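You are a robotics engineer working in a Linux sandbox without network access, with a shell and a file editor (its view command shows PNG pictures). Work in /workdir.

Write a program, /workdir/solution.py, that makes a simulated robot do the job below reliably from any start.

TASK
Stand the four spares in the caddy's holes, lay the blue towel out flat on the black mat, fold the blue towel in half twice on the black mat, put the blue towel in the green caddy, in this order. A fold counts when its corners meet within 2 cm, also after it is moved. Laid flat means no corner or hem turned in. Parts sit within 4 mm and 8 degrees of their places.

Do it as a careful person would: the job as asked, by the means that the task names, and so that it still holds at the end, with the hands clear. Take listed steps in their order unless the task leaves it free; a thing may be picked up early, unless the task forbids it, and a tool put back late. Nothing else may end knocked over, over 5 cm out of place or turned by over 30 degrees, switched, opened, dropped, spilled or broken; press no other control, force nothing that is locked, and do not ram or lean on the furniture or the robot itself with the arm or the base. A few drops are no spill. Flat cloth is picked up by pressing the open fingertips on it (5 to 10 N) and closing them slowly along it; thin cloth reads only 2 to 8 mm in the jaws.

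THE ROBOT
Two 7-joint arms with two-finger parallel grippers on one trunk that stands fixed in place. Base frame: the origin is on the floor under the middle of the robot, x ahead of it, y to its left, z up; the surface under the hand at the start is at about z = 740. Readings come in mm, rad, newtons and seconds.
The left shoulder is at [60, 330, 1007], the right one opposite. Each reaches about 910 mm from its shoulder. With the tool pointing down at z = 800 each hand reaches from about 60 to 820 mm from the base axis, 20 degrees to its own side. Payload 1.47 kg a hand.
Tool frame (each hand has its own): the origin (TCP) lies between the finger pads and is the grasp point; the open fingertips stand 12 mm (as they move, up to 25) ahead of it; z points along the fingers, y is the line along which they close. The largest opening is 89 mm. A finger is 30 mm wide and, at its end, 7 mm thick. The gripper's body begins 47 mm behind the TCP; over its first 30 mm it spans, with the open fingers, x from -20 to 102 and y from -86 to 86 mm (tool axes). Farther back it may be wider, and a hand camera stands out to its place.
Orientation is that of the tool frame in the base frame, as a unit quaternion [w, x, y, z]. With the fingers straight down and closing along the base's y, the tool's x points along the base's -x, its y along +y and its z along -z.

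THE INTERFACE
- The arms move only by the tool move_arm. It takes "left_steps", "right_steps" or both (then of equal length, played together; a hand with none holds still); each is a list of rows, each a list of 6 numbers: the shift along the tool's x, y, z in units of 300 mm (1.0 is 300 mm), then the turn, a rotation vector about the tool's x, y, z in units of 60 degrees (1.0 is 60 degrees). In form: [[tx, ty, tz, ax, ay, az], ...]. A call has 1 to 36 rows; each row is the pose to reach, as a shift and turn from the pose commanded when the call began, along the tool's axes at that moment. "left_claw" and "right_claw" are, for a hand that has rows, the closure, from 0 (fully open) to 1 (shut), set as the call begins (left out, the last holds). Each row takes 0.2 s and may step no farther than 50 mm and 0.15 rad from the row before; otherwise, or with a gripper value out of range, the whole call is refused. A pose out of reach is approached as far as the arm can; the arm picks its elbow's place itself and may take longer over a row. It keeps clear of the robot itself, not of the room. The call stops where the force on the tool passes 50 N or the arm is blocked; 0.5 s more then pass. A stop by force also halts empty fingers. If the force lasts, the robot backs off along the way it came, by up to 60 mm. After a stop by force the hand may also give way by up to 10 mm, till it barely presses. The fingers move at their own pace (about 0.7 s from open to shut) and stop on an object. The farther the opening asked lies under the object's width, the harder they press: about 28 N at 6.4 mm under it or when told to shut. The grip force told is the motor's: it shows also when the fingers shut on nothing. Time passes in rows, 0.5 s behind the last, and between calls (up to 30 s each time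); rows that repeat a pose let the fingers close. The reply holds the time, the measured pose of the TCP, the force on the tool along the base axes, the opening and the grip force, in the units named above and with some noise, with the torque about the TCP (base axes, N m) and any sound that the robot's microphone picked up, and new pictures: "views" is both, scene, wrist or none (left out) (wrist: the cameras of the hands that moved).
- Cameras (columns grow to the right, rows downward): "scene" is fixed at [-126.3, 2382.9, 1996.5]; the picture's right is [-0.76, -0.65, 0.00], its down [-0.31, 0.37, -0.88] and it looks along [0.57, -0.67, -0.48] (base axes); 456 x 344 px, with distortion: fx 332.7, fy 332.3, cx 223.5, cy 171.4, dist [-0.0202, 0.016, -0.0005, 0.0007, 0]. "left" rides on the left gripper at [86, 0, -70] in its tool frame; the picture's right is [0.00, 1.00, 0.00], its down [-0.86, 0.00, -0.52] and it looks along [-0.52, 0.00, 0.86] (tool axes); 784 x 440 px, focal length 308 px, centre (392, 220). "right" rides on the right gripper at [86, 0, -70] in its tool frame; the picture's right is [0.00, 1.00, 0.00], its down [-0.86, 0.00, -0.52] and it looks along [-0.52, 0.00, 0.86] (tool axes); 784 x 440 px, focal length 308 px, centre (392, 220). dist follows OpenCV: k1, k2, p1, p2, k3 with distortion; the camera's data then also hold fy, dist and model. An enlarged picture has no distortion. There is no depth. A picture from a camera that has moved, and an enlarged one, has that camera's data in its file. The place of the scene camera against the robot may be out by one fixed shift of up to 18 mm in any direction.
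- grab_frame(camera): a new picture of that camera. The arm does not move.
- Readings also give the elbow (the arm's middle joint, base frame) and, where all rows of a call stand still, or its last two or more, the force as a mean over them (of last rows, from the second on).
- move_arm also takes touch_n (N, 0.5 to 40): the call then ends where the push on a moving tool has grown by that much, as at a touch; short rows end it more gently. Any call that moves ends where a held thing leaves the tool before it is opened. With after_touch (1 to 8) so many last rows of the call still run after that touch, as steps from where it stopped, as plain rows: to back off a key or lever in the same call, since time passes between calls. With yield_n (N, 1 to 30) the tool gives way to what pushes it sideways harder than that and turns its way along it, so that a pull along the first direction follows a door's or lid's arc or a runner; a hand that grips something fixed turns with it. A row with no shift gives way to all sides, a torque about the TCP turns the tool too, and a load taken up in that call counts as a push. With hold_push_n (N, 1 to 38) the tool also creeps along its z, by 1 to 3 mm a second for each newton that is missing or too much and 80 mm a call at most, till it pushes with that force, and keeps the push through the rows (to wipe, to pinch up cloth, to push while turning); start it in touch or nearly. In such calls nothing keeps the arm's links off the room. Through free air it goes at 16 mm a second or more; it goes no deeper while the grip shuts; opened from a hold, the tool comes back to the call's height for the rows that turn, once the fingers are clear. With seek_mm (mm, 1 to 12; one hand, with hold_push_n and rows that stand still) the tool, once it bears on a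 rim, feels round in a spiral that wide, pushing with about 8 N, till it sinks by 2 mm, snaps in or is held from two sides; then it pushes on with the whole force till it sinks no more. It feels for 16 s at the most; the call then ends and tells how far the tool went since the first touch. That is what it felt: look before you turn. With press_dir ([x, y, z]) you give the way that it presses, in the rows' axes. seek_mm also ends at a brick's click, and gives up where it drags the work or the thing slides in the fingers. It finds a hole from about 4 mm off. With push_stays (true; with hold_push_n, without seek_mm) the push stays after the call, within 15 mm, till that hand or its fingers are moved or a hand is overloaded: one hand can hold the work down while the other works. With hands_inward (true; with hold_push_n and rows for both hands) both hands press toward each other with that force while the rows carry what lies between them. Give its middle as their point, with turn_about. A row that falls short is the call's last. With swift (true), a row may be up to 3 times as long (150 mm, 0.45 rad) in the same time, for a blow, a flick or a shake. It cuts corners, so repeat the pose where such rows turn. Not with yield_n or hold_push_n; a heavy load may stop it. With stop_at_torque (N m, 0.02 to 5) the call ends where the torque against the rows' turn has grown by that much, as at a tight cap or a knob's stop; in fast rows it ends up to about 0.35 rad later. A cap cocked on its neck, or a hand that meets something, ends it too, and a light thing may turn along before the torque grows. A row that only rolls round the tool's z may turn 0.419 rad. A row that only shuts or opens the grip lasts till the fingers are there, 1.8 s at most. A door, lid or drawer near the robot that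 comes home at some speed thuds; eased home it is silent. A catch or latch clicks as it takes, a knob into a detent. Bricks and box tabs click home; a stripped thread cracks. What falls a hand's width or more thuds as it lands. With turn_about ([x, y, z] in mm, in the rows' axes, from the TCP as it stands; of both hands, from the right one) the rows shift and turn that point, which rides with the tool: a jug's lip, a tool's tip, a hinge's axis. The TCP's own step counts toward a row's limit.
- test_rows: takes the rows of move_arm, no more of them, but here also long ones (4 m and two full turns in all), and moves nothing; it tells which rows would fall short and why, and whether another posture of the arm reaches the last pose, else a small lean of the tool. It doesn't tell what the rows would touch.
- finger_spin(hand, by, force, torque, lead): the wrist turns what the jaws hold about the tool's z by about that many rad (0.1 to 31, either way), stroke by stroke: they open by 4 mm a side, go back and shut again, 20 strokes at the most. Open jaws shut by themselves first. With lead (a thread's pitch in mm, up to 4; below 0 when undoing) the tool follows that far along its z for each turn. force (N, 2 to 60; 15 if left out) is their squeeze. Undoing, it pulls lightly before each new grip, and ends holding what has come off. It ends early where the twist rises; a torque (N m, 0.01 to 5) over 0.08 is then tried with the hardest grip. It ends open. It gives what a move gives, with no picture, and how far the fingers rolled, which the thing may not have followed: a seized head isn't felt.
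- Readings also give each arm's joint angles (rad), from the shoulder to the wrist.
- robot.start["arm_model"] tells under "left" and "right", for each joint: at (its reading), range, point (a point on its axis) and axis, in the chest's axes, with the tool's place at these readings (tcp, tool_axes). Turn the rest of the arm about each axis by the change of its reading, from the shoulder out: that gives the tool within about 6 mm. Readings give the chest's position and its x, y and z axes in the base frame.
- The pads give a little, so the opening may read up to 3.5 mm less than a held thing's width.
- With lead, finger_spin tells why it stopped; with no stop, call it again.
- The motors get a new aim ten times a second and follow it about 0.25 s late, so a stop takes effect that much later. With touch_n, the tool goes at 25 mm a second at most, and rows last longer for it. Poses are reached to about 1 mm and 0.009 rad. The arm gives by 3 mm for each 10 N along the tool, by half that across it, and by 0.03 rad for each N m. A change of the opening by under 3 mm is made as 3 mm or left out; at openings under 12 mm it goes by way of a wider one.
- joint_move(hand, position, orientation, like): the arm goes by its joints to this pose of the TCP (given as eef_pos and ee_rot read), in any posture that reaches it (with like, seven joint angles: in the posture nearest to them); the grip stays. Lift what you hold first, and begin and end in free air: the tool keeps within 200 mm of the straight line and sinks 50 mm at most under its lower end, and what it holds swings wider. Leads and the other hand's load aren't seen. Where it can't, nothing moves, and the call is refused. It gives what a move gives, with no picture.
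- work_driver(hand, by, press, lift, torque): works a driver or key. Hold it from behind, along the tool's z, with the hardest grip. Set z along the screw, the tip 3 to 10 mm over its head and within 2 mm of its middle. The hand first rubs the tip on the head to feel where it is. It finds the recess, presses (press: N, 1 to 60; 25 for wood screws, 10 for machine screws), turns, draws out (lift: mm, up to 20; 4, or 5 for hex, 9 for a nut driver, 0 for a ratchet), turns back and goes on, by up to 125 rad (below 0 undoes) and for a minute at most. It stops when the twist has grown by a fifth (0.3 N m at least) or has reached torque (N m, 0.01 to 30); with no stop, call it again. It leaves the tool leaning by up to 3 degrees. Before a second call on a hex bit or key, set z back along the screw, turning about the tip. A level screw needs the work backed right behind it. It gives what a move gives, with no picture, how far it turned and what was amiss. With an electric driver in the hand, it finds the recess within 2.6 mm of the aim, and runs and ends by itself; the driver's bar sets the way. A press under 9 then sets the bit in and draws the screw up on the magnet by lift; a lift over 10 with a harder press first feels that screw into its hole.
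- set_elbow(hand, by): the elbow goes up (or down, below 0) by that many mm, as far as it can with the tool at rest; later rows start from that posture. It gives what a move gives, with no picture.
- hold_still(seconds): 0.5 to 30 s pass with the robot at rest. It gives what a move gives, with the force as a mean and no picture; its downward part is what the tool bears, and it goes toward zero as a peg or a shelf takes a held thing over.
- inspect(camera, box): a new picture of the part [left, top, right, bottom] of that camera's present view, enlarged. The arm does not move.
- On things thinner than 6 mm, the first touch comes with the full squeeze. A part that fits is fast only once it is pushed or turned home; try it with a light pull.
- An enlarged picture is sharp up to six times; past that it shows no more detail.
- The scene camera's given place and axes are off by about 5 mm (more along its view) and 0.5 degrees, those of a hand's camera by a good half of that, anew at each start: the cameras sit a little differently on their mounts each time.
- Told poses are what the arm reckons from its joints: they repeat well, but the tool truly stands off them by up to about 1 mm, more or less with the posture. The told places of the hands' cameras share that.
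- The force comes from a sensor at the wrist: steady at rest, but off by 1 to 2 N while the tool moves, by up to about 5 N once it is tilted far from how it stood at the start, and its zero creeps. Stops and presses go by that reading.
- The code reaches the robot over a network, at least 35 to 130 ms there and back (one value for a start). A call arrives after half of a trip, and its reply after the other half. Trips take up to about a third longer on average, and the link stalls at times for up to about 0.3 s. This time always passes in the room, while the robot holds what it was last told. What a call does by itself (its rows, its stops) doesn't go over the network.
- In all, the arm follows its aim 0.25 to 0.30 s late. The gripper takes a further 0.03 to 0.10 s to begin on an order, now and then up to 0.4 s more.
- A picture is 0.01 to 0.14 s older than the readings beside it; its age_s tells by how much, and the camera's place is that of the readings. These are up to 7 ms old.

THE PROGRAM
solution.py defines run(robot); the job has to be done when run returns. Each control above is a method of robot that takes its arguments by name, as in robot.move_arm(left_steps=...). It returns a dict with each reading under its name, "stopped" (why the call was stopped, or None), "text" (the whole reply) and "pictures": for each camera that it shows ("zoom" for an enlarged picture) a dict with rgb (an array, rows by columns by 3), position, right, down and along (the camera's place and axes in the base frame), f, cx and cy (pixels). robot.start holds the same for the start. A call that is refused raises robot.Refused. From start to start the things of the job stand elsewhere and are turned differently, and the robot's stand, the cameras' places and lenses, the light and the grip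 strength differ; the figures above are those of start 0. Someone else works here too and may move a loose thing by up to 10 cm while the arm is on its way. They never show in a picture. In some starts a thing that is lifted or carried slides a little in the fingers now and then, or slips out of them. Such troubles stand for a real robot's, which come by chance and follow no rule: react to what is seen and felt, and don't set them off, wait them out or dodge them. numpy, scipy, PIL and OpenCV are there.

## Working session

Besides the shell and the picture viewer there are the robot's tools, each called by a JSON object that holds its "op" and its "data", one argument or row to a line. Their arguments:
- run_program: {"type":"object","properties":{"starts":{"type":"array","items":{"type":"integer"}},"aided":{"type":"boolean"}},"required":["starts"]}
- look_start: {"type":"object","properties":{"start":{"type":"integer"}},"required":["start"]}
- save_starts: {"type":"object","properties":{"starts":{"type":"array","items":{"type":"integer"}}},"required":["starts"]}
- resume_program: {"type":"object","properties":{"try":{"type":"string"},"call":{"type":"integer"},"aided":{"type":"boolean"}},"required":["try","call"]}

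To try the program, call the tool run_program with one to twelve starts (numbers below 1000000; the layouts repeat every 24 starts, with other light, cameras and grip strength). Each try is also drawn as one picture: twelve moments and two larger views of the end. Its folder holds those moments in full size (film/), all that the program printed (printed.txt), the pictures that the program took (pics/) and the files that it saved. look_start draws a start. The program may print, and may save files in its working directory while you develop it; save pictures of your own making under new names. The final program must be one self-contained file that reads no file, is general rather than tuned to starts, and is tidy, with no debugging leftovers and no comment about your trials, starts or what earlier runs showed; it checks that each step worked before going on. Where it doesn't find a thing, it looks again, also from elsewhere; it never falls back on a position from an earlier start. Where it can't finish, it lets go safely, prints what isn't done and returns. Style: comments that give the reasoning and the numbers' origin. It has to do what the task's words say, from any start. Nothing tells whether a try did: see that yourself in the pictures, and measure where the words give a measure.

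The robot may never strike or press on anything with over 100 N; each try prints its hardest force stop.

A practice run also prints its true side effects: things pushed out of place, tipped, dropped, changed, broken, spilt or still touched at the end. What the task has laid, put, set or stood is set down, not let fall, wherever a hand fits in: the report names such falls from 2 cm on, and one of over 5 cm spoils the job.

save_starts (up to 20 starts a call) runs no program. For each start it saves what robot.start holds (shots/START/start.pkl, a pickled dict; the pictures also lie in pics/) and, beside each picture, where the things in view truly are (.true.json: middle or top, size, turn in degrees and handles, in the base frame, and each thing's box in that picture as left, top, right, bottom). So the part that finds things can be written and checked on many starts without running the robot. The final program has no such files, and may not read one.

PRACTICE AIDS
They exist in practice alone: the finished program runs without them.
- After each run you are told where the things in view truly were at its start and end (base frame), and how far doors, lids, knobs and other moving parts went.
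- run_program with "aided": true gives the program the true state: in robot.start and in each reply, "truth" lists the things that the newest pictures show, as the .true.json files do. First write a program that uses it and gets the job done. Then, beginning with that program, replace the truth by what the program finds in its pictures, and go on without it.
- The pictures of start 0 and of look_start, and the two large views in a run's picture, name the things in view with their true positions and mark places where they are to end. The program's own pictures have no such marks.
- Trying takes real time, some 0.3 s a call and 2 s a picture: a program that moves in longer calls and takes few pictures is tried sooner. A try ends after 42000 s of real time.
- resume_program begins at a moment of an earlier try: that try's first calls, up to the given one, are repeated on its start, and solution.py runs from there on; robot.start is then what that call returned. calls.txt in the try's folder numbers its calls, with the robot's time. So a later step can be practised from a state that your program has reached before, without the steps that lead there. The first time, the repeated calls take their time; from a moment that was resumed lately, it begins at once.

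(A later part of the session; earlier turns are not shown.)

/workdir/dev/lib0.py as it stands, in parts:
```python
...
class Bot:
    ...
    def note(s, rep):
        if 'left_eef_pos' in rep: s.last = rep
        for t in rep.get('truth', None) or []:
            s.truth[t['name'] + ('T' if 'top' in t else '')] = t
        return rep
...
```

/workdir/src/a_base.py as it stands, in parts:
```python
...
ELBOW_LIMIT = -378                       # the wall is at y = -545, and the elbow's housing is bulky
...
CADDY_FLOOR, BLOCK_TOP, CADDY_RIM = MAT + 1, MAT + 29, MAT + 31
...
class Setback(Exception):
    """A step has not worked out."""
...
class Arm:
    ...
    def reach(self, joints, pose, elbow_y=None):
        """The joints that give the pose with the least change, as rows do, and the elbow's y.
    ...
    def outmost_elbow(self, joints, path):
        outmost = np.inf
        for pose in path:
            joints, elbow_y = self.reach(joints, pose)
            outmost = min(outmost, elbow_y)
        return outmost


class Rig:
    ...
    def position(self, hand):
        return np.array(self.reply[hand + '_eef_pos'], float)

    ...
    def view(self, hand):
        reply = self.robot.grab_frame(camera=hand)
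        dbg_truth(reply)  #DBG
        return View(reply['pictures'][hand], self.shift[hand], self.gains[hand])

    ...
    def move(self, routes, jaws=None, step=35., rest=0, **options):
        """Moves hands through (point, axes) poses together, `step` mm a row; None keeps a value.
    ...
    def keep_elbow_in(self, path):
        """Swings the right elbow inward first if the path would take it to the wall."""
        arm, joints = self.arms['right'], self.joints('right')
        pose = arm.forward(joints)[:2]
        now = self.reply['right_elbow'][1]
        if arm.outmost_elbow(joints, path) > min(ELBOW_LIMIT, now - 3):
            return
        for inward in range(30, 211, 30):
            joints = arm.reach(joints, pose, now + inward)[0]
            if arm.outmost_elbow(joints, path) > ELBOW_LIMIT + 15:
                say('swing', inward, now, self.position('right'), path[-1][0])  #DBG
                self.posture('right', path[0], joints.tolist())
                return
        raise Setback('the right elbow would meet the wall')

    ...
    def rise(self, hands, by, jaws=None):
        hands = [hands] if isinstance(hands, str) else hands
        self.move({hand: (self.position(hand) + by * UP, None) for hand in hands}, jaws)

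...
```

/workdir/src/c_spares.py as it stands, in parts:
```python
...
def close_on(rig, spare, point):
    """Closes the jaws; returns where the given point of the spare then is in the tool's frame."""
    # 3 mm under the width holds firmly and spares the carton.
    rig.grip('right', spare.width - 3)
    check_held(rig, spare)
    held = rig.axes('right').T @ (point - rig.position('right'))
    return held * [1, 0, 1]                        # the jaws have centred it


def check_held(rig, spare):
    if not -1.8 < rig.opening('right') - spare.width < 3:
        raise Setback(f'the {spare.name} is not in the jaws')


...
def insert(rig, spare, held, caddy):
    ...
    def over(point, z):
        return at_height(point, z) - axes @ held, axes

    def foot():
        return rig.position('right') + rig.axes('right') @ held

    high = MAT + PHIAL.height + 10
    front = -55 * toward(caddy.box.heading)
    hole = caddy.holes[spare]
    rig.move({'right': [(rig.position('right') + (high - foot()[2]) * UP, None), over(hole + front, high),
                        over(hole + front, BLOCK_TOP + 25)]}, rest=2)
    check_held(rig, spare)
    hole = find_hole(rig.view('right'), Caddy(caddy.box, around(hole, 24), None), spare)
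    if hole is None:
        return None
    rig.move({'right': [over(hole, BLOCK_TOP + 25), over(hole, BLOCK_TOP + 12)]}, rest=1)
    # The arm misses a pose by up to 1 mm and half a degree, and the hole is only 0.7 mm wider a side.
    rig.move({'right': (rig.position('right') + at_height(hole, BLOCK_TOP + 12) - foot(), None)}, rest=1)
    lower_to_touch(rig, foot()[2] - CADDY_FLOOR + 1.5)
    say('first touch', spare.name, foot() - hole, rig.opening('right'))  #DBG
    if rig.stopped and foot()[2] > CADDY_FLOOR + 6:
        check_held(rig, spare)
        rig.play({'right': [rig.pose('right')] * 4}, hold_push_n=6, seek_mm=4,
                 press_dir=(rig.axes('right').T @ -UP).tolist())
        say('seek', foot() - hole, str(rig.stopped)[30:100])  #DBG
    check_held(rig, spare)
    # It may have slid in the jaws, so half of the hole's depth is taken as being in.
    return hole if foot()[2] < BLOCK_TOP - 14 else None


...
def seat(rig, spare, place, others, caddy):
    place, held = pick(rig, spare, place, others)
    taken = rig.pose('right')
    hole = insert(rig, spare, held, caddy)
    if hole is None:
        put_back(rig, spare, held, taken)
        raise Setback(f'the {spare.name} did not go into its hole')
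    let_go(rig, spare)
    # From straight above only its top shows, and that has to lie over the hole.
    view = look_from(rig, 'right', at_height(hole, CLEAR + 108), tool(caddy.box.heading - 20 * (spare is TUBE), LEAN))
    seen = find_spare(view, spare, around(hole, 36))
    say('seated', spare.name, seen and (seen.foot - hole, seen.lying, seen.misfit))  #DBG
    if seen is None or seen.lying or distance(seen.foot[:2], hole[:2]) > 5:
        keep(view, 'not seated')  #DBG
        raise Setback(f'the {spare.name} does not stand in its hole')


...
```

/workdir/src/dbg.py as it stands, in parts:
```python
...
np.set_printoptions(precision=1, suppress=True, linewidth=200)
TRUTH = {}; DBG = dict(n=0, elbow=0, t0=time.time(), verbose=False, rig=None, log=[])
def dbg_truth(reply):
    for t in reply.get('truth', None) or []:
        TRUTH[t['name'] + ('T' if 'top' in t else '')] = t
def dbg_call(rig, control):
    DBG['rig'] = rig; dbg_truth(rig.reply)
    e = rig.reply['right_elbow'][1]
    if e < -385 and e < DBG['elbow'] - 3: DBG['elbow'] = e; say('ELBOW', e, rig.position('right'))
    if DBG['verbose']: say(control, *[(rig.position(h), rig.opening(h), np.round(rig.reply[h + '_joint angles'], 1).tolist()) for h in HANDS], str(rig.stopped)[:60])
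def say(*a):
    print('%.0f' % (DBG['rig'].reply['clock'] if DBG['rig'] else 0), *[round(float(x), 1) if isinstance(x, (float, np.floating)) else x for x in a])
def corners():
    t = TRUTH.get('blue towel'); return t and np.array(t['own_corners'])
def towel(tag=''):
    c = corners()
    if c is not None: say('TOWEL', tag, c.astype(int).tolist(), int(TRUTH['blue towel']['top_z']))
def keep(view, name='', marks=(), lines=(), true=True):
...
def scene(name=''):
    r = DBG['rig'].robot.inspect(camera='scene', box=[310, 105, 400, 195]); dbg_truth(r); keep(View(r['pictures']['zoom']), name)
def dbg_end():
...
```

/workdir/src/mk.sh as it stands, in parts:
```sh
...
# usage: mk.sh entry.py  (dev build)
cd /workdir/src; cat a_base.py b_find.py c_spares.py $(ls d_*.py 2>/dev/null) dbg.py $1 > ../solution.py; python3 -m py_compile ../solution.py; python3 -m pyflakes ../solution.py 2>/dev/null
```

```bash
cd /workdir/runs && ls 046_start5 | head -40; sed -n 45,75p 046_start5/calls.txt | cut -c1-200; ls 046_start5/pics | head -40; cat ../dev/tp.py ../dev/sh.py
```

```text
calls.txt
film
film.png
log.pkl
pics
printed.txt
solution.py
top001.png
top002.png
top003.png
top004.png
top005.png
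top006.png
top007.png
top008.png
top009.png
top010.png
top011.png
top012.png
top013.png
top014.png
top015.png
top016.png
top017.png
top018.png
top019.png
top020.png
top021.png
top022.png
top023.png
top024.png
top025.png
top026.png
top027.png
top028.png
top029.png
top030.png
top031.png
top032.png
top033.png
45 70.6 s move_arm
46 71.8 s move_arm
47 71.8 s grab_frame
48 74.5 s move_arm
49 74.5 s grab_frame
50 76.6 s move_arm
51 76.7 s grab_frame
52 77.7 s move_arm
53 80.7 s move_arm
54 80.7 s grab_frame
55 81.7 s move_arm
56 83.8 s joint_move
57 87.2 s move_arm
58 87.2 s grab_frame
59 88.6 s move_arm
60 89.6 s move_arm
61 92.3 s move_arm
62 93.3 s move_arm
63 94.6 s move_arm
64 95.8 s move_arm
65 95.9 s grab_frame
66 96.9 s move_arm
67 97.6 s move_arm
68 100.5 s move_arm
69 100.5 s grab_frame
70 103.2 s move_arm
71 103.2 s grab_frame
72 105.9 s move_arm
73 105.9 s grab_frame
74 107.4 s move_arm
75 107.5 s grab_frame
000_left.json
000_left.png
000_right.json
000_right.png
000_scene.json
000_scene.png
004_left.json
004_left.png
005_right.json
005_right.png
006_left.json
006_left.png
009_right.json
009_right.png
010_right.json
010_right.png
012_right.json
012_right.png
015_right.json
015_right.png
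017_right.json
017_right.png
020_right.json
020_right.png
023_right.json
023_right.png
027_right.json
027_right.png
036_right.json
036_right.png
038_right.json
038_right.png
041_right.json
041_right.png
044_right.json
044_right.png
048_right.json
048_right.png
057_right.json
057_right.png
import sys,glob,cv2,numpy as np
# tp.py RUNGLOB cols width [lo hi] [name filter]
ds=sorted(glob.glob(f'/workdir/runs/{sys.argv[1]}*'))
cols=int(sys.argv[2]); W=int(sys.argv[3]); H=W*440//784; ims=[]
for d in ds:
    ps=sorted(glob.glob(d+'/top*.png'))
    if len(sys.argv)>4: ps=eval('[ps[i] for i in np.r_[%s] if -len(ps)<=i<len(ps)]'%sys.argv[4])
    for p in ps:
        im=cv2.imread(p); k=min(W/im.shape[1],H/im.shape[0]); im=cv2.resize(im,None,fx=k,fy=k,interpolation=cv2.INTER_AREA)
        o=np.zeros((H,W,3),np.uint8); o[:min(H,im.shape[0]),:min(W,im.shape[1])]=im[:H,:W]
        if len(ds)>1: cv2.putText(o,d.split('start')[-1],(W-45,15),0,0.5,(0,255,255))
        ims.append(o)
while len(ims)%cols: ims.append(ims[0]*0)
cv2.imwrite('/tmp/a.png',np.vstack([np.hstack(ims[i:i+cols]) for i in range(0,len(ims),cols)])); print(len(ims))
import sys
from viz import *
run=sys.argv[1]
d=[x for x in glob.glob(f'/workdir/runs/{run}*')]
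cols=int(sys.argv[2]) if len(sys.argv)>2 else 3
scale=float(sys.argv[3]) if len(sys.argv)>3 else 0.65
lo=int(sys.argv[4]) if len(sys.argv)>4 else 1
hi=int(sys.argv[5]) if len(sys.argv)>5 else 9999
ps=[p for p in sorted(glob.glob(d[0]+'/pics/*.png')) if 'scene' not in p and 'zoom' not in p and lo<=int(os.path.basename(p).split('_')[0])<=hi]
print(len(ps),[os.path.basename(p) for p in ps])
sheet(ps,'/tmp/a.png',cols,scale)
```

```bash
cd /workdir/runs && python3 - <<'EOF'
import cv2,numpy as np
rows=[]
for r,ns in (('046_start5',(54,58,65)),('046_start4',(54,58,66)),('046_start2',(55,59,67))):
    import glob
    ps=sorted(glob.glob(r+'/pics/*_right.png'))
    print(r,[p.split('/')[-1][:3] for p in ps][:30])
EOF
python3 - <<'EOF'
import cv2,numpy as np,glob
out=[]
for r in ('046_start5','046_start4','046_start2'):
    ps=sorted(glob.glob('/workdir/runs/'+r+'/pics/*_right.png'))
    ps=[p for p in ps if 50<=int(p.split('/')[-1][:3])<=70][:4]
    ims=[cv2.resize(cv2.imread(p)[40:400,150:634],None,fx=.9,fy=.9) for p in ps]
    for im,p in zip(ims,ps): cv2.putText(im,p.split('/')[-3][-6:]+' '+p.split('/')[-1][:3],(5,20),0,.6,(0,255,0),2)
    while len(ims)<4: ims.append(ims[0]*0)
    out.append(np.hstack(ims))
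cv2.imwrite('/tmp/a.png',np.vstack(out))
EOF
```

```text
046_start5 ['000', '005', '009', '010', '012', '015', '017', '020', '023', '027', '036', '038', '041', '044', '048', '057', '060', '062', '066', '071', '079', '084', '087', '089', '091', '094', '096', '098', '101', '104']
046_start4 ['000', '005', '009', '010', '013', '015', '018', '020', '024', '028', '036', '039', '041', '045', '049', '057', '060', '062', '066', '071', '081', '086', '088', '091', '093', '095', '097', '100', '102', '105']
046_start2 ['000', '005', '009', '010', '013', '015', '018', '020', '024', '028', '037', '040', '042', '046', '050', '058', '061', '063', '067', '072', '081', '086', '088', '091', '093', '095', '097', '100', '102', '106']
```

View /tmp/a.png

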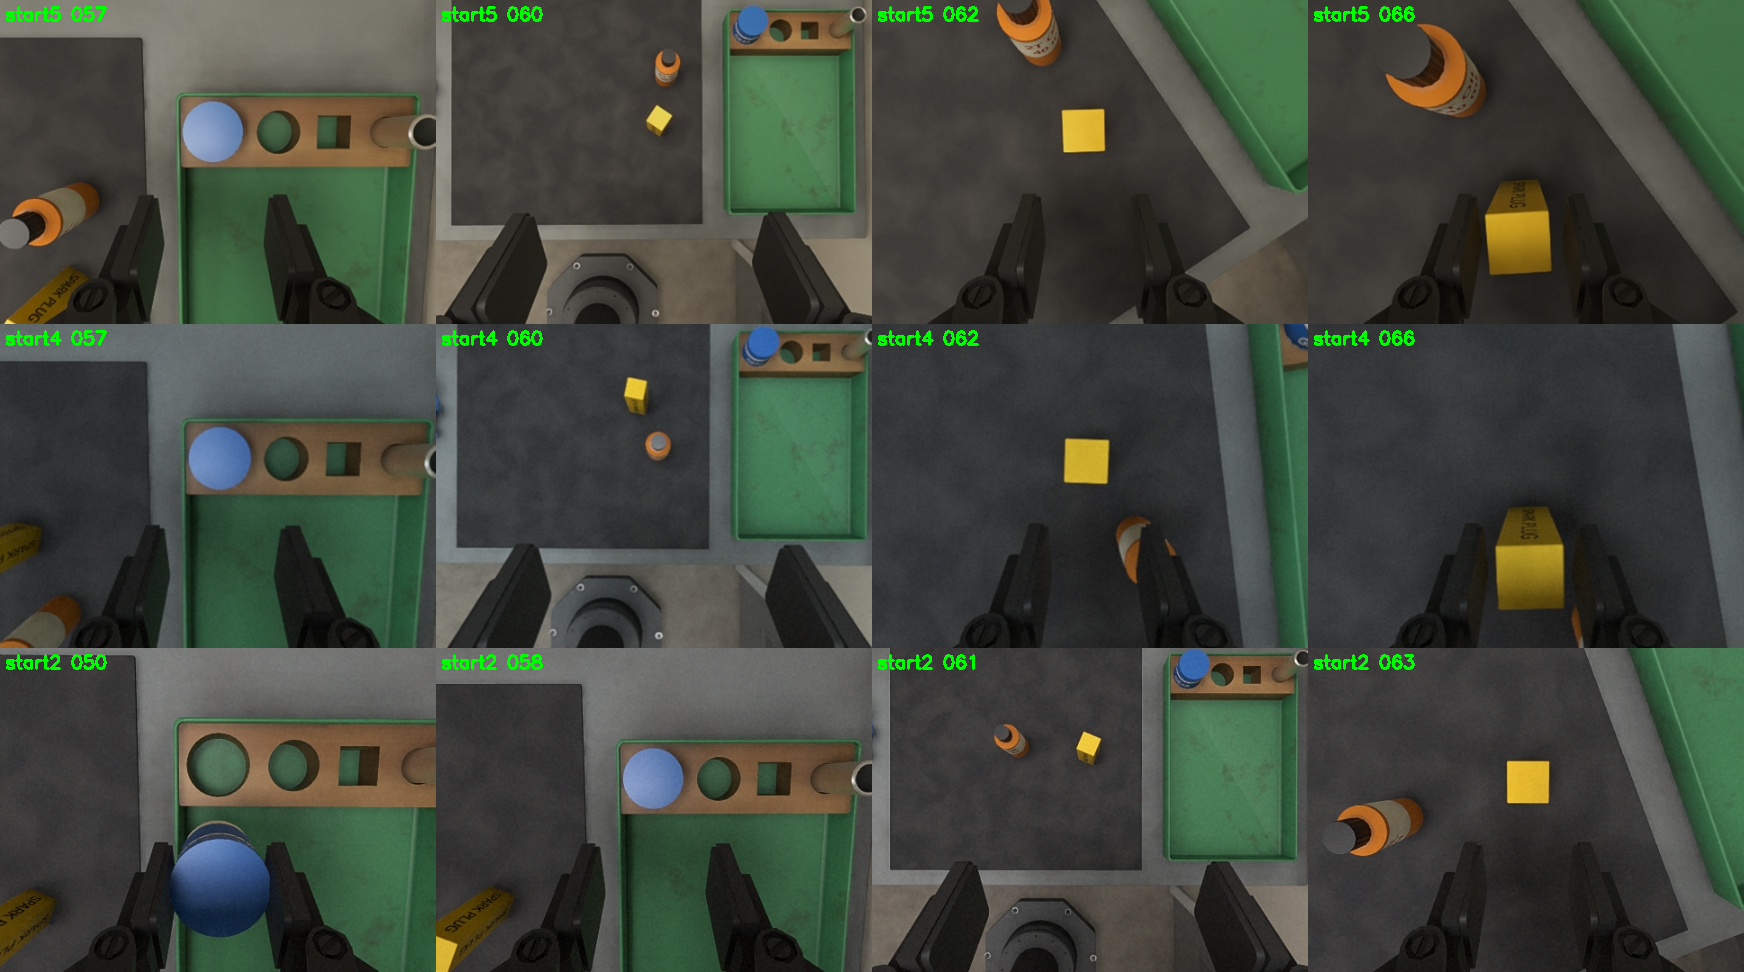

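```bash
python3 - <<'EOF'
import cv2,numpy as np,glob
out=[]
for r,ns in (('046_start5',(66,71,79)),('046_start4',(66,71,81)),('046_start2',(67,72,81))):
    ps=['/workdir/runs/%s/pics/%03d_right.png'%(r,n) for n in ns]
    ims=[cv2.resize(cv2.imread(p)[40:400,150:634],None,fx=.9,fy=.9) for p in ps]
    for im,p in zip(ims,ps): cv2.putText(im,p.split('/')[-3][-6:]+' '+p.split('/')[-1][:3],(5,20),0,.6,(0,255,0),2)
    out.append(np.hstack(ims))
cv2.imwrite('/tmp/a.png',np.vstack(out))
EOF
```

```text
(no output)
```

View /tmp/a.png

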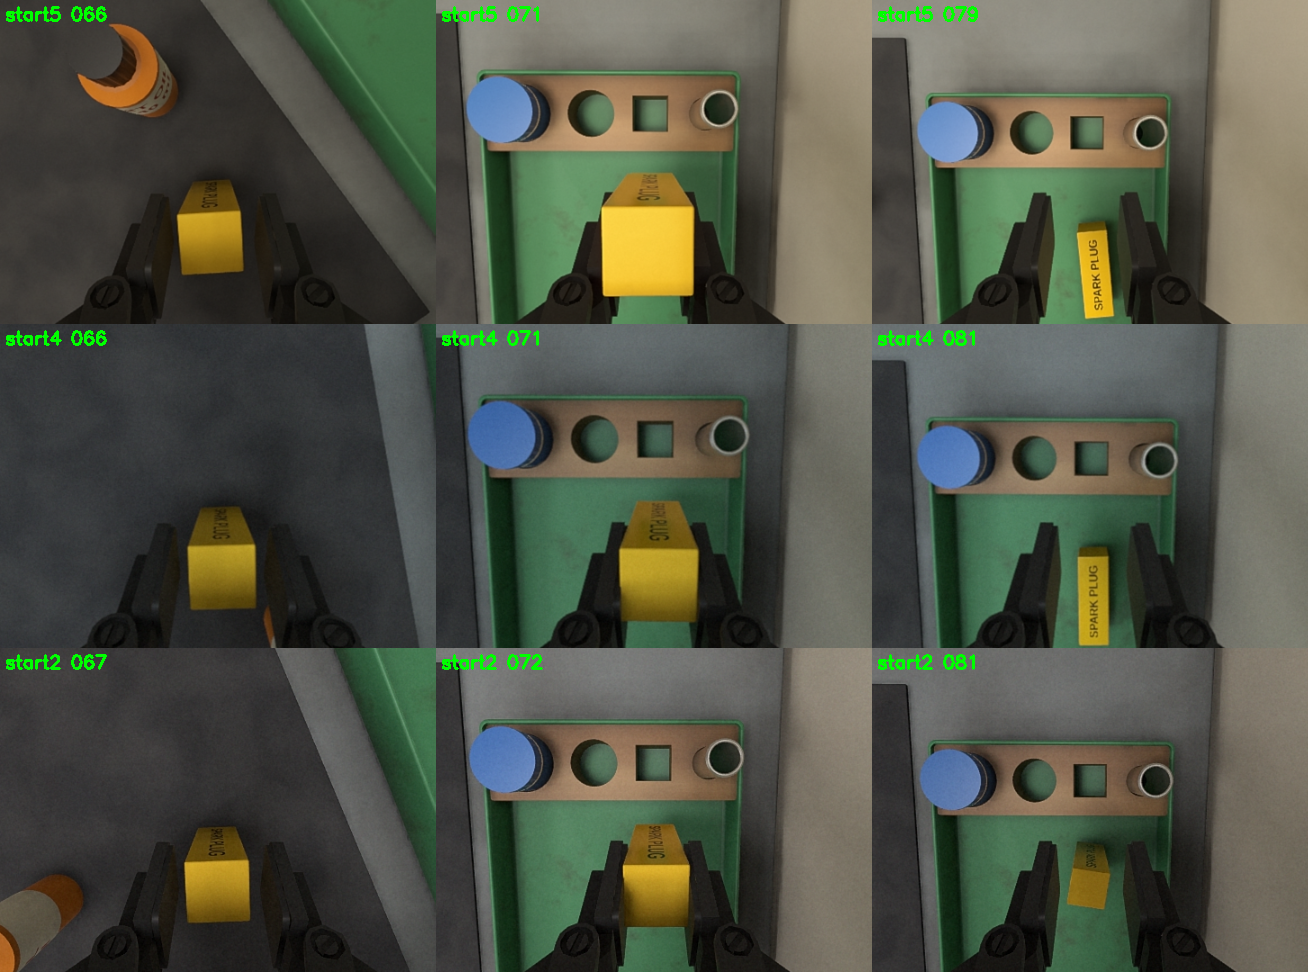

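```bash
cd /workdir/runs/046_start3; grep -n "" calls.txt | sed -n 92,135p | cut -d: -f2 | tr '\n' ';'; ls pics | grep right.png | tr '\n' ' '; python3 - <<'EOF'
import cv2,numpy as np,glob
ps=sorted(glob.glob('/workdir/runs/046_start3/pics/*_right.png'))[-12:]
ims=[cv2.resize(cv2.imread(p)[40:400,150:634],None,fx=.9,fy=.9) for p in ps]
for im,p in zip(ims,ps): cv2.putText(im,p.split('/')[-1][:3],(5,20),0,.6,(0,255,0),2)
cv2.imwrite('/tmp/a.png',np.vstack([np.hstack(ims[i:i+4]) for i in (0,4,8)]))
EOF
```

```text
92 160.9 s move_arm;93 161.0 s grab_frame;94 164.0 s move_arm;95 164.1 s grab_frame;96 166.4 s move_arm;97 166.5 s grab_frame;98 167.8 s move_arm;99 171.0 s move_arm;100 171.1 s grab_frame;101 172.4 s move_arm;102 175.5 s move_arm;103 175.6 s grab_frame;104 177.0 s move_arm;105 178.1 s move_arm;106 180.4 s move_arm;107 197.8 s move_arm;108 201.0 s move_arm;109 202.8 s move_arm;110 203.9 s move_arm;111 205.1 s move_arm;112 206.2 s move_arm;113 207.2 s move_arm;114 209.6 s move_arm;115 209.7 s grab_frame;116 212.4 s move_arm;117 212.5 s grab_frame;118 215.2 s move_arm;119 215.3 s grab_frame;120 217.7 s move_arm;121 217.8 s grab_frame;122 219.0 s move_arm;123 222.3 s move_arm;124 222.4 s grab_frame;125 223.5 s move_arm;126 226.5 s move_arm;127 226.6 s grab_frame;128 228.1 s move_arm;129 229.1 s move_arm;130 232.3 s move_arm;131 233.4 s move_arm;132 234.8 s move_arm;133 236.0 s move_arm;134 236.1 s grab_frame;000_right.png 005_right.png 009_right.png 010_right.png 012_right.png 015_right.png 018_right.png 020_right.png 024_right.png 029_right.png 038_right.png 041_right.png 043_right.png 047_right.png 051_right.png 060_right.png 063_right.png 065_right.png 069_right.png 074_right.png 089_right.png 091_right.png 093_right.png 096_right.png 099_right.png 103_right.png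 112_right.png 114_right.png 117_right.png 120_right.png 124_right.png 138_right.png 140_right.png 142_right.png 144_right.png 148_right.png 151_right.png 159_right.png 
```

View /tmp/a.png

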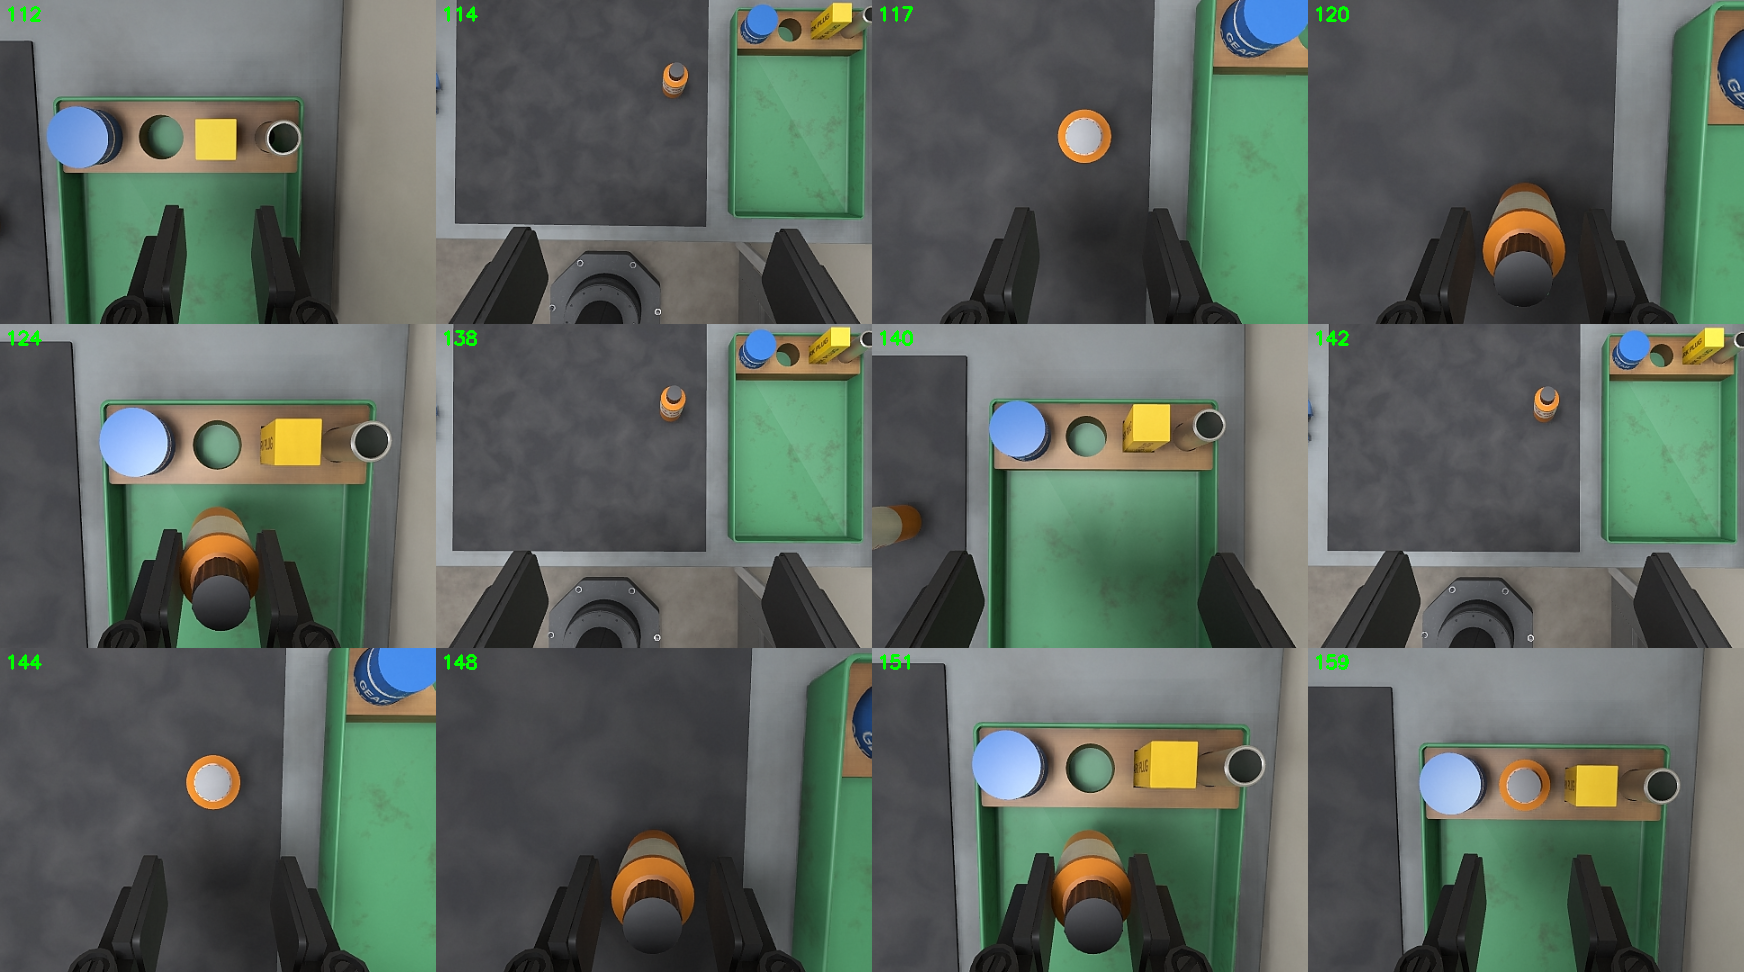

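```bash
cd /workdir/src && python3 - <<'EOF'
import re
s=open('a_base.py').read()
old=s[s.index("        for inward in range(30, 211, 30):"):s.index("        raise Setback('the right elbow would meet the wall')")]
new='''        postures = [joints]
        for inward in range(30, 211, 30):       # in small steps, as the tool strays between postures
            postures.append(arm.reach(postures[-1], pose, now + inward)[0])
            if arm.outmost_elbow(postures[-1], path) > ELBOW_LIMIT + 15:
                note('swing', inward, now, self.position('right'), path[-1][0])  #DBG
                for posture in postures[1:]:
                    self.posture('right', path[0], posture.tolist())
                return
'''
s=s.replace(old,new); open('a_base.py','w').write(s)
s=open('c_spares.py').read()
old=s[s.index("    rig.move({'right': [(rig.position('right') + (high"):s.index("    check_held(rig, spare)\n    hole = find_hole")]
new='''    rig.rise('right', high - foot()[2])
    rig.move({'right': [over(hole + front, high), over(hole + front, BLOCK_TOP + 25)]}, rest=2)
'''
s=s.replace(old,new).replace("say('first touch'","note('first touch'").replace("say('seated'","note('seated'").replace("say('seek'","note('seek'"); open('c_spares.py','w').write(s)
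s=open('dbg.py').read()
s=s.replace("def corners():",'''def note(*a):
    with open('notes.txt', 'a') as f: print('%.0f #%d' % (DBG['rig'].reply['clock'] if DBG['rig'] else 0, DBG['calls']), *[round(float(x), 1) if isinstance(x, (float, np.floating)) else x for x in a], file=f)
def corners():''').replace("DBG = dict(n=0,","DBG = dict(n=0, calls=0,").replace("say('ELBOW'","note('ELBOW'").replace("say('TOWEL'","note('TOWEL'").replace("DBG['rig'] = rig; dbg_truth(rig.reply)","DBG['rig'] = rig; DBG['calls'] += 1; dbg_truth(rig.reply)").replace("if DBG['verbose']: say(","if DBG['verbose']: note(")
s=s.replace("def dbg_truth(reply):","def dbg_truth(reply, count=0):\n    DBG['calls'] += count")
s=s.replace("box=[310, 105, 400, 195]); dbg_truth(r);","box=[310, 105, 400, 195]); dbg_truth(r, 1);")
open('dbg.py','w').write(s)
s=open('a_base.py').read().replace("dbg_truth(reply)  #DBG","dbg_truth(reply, 1)  #DBG"); open('a_base.py','w').write(s)
EOF
cd ../dev; cat e18.py; grep -l "heap\|727" e*.py; cat e13.py | head -30; cat mock.py m1.py
```

```text
def run(robot):
    b=Bot(robot); t0=time.time()
    def look(h,xy,name):
        c=b.go(**{h:eye([xy[0]-50,xy[1],880],ori(0,45))},claws={h:0},views='wrist')['pictures'][h]; keep(c,name); b.towel()
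    b.go(right=((550,-230,950),ori(0,31)))
    look('left',(776,78),'c1'); look('left',(556,72),'c0'); look('right',(546,-254),'c3')
    b.note(robot.hold_still(seconds=20)); b.snap('right'); b.towel(); print('real',time.time()-t0)
    # plain press on c3
    R=ori(45,0); p=np.array([553,-250,743+24.])
    b.go(right=(p+[0,0,40],R),claws={'right':1}); b.go(right=(p+[0,0,8],R)); b.go(right=(p-[0,0,6],R),step=5,touch_n=5)
    b.note(robot.hold_still(seconds=1)); b.go(right=(p+[0,0,60],R)); look('right',(546,-254),'c3 pressed')
    # floating stroke on c0
    R=ori(-45,0); a=np.array([595,35,743+24+3.5]); e=np.array([530,100,743+24+3.5])
    b.go(left=(a+[0,0,40],R),claws={'left':1}); b.go(left=(a,R),hold=1); b.go(left=[(e,R),(e+[0,0,50],R)],step=12); look('left',(556,72),'c0 stroked')
    print('real',time.time()-t0)
def run(robot):
    b=Bot(robot); t0=time.time()
    b.go(left=((620,60,1220),ori(-20,35)),hold=1)
    b.jm('right',(560,-130,1030),ori(68,60,180),[-0.2,0,0.2,2.2,1.2,1.1,1.1])
    for roll in (0,60,120):
        b.go(left=((620,60,1220),ori(-20,35,roll)),hold=3); b.snap('right'); b.towel()
    print('real',time.time()-t0)
    p=b.pos('left'); R=b.rot('left')
    b.play({'left':[(p+[0,0,dz],R) for dz in (-100,-100,0,0,-100,-100,0,0,-100,-100,0,0,0,0,0)]},swift=True); b.snap('right'); b.towel()
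    b.play({'left':[(p+[0,dy,0],R) for dy in (100,100,0,0,100,100,0,0,100,100,0,0,0,0,0,0,0,0)]},swift=True); b.snap('right'); b.towel()
    print('real',time.time()-t0)
# kinematic stand-in for smoke tests: no pictures of its own
import pickle,numpy as np
class Mock:
    class Refused(Exception): pass
    def __init__(s,G,start=0):
        s.G=G; s.start=pickle.load(open(f'/workdir/shots/{start}/start.pkl','rb')); s.t=0
        s.arm={h:G['Arm'](s.start['arm_model'][h],np.array(s.start['chest position'])) for h in('left','right')}
        s.q={h:np.array(s.start[h+'_joint angles']) for h in s.arm}; s.o={h:88.8 for h in s.arm}; s.lo=0; s.err=0; s.jump=0
    def rep(s):
        r=dict(clock=s.t,stopped=None)
        for h in s.arm:
            p,R,pv,_=s.arm[h].forward(s.q[h]); x,y,z,w=s.G['Rotation'].from_matrix(R).as_quat()
            r.update({h+'_eef_pos':p,h+'_ee_rot':[w,x,y,z],h+'_joint angles':s.q[h],h+'_elbow':pv[3],h+'_opening':s.o[h],h+'_ft_force':[0,0,0]})
        return r
    def joint_move(s,hand,position,orientation,like):
        w,x,y,z=orientation; s.q[hand]=s.arm[hand].reach(np.array(like),(np.array(position),s.G['Rotation'].from_quat([x,y,z,w]).as_matrix()))[0]; s.t+=2; return s.rep()
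    def move_arm(s,**k):
        for h in s.arm:
            if h+'_steps' not in k: continue
            p,R=s.arm[h].forward(s.q[h])[:2]
            if h+'_claw' in k: s.o[h]=88.8*(1-k[h+'_claw'])
            for r in k[h+'_steps']:
                pose=(p+R@r[:3]*300,R@s.G['Rotation'].from_rotvec(np.radians(np.array(r[3:])*60)).as_matrix())
                q,e=s.arm[h].reach(s.q[h],pose); s.jump=max(s.jump,np.abs(q-s.q[h]).max()); s.q[h]=q
                P,Q=s.arm[h].forward(q)[:2]; s.err=max(s.err,np.linalg.norm(P-pose[0]),200*np.linalg.norm(s.G['turn_between'](Q,pose[1])))
                if h=='right': s.lo=min(s.lo,e)
            n=len(k[h+'_steps'])
        s.t+=.2*n+.5; return s.rep()
    def show(s,tag):
        print(tag,'err %.1f jump %.2f elbow %.0f'%(s.err,s.jump,s.lo),{h:s.q[h].round(2).tolist() for h in s.q}); s.lo=s.err=s.jump=0
from mock import *
for f in ('a_base','b_find','c_spares','dbg'): exec(open('../src/%s.py'%f).read())
m=Mock(globals()); rig=Rig(m)
def home(): rig.posture('right',looking(LOOKOUT['right']),ELBOW_UP['right'])
home(); m.show('home'); print(rig.reply['right_elbow'])
for h,xy in [(50,(690,-200)),(-20,(720,-240)),(70,(750,-240)),(80,(560,0)),(-50,(560,0)),(-50,(750,0))]:
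  for nm,ax in [('25',tool(h,25)),('65',tool(h,65)),('s+',turn(toward(h),40)@tool(h,25))]:
    home(); t=time.time()
    try: rig.move({'right':[(at_height(xy,900),ax),(at_height(xy,790),ax)]})
    except Setback as e: print(e)
    m.show(f'{h} {xy} {nm} {time.time()-t:.2f}')
```

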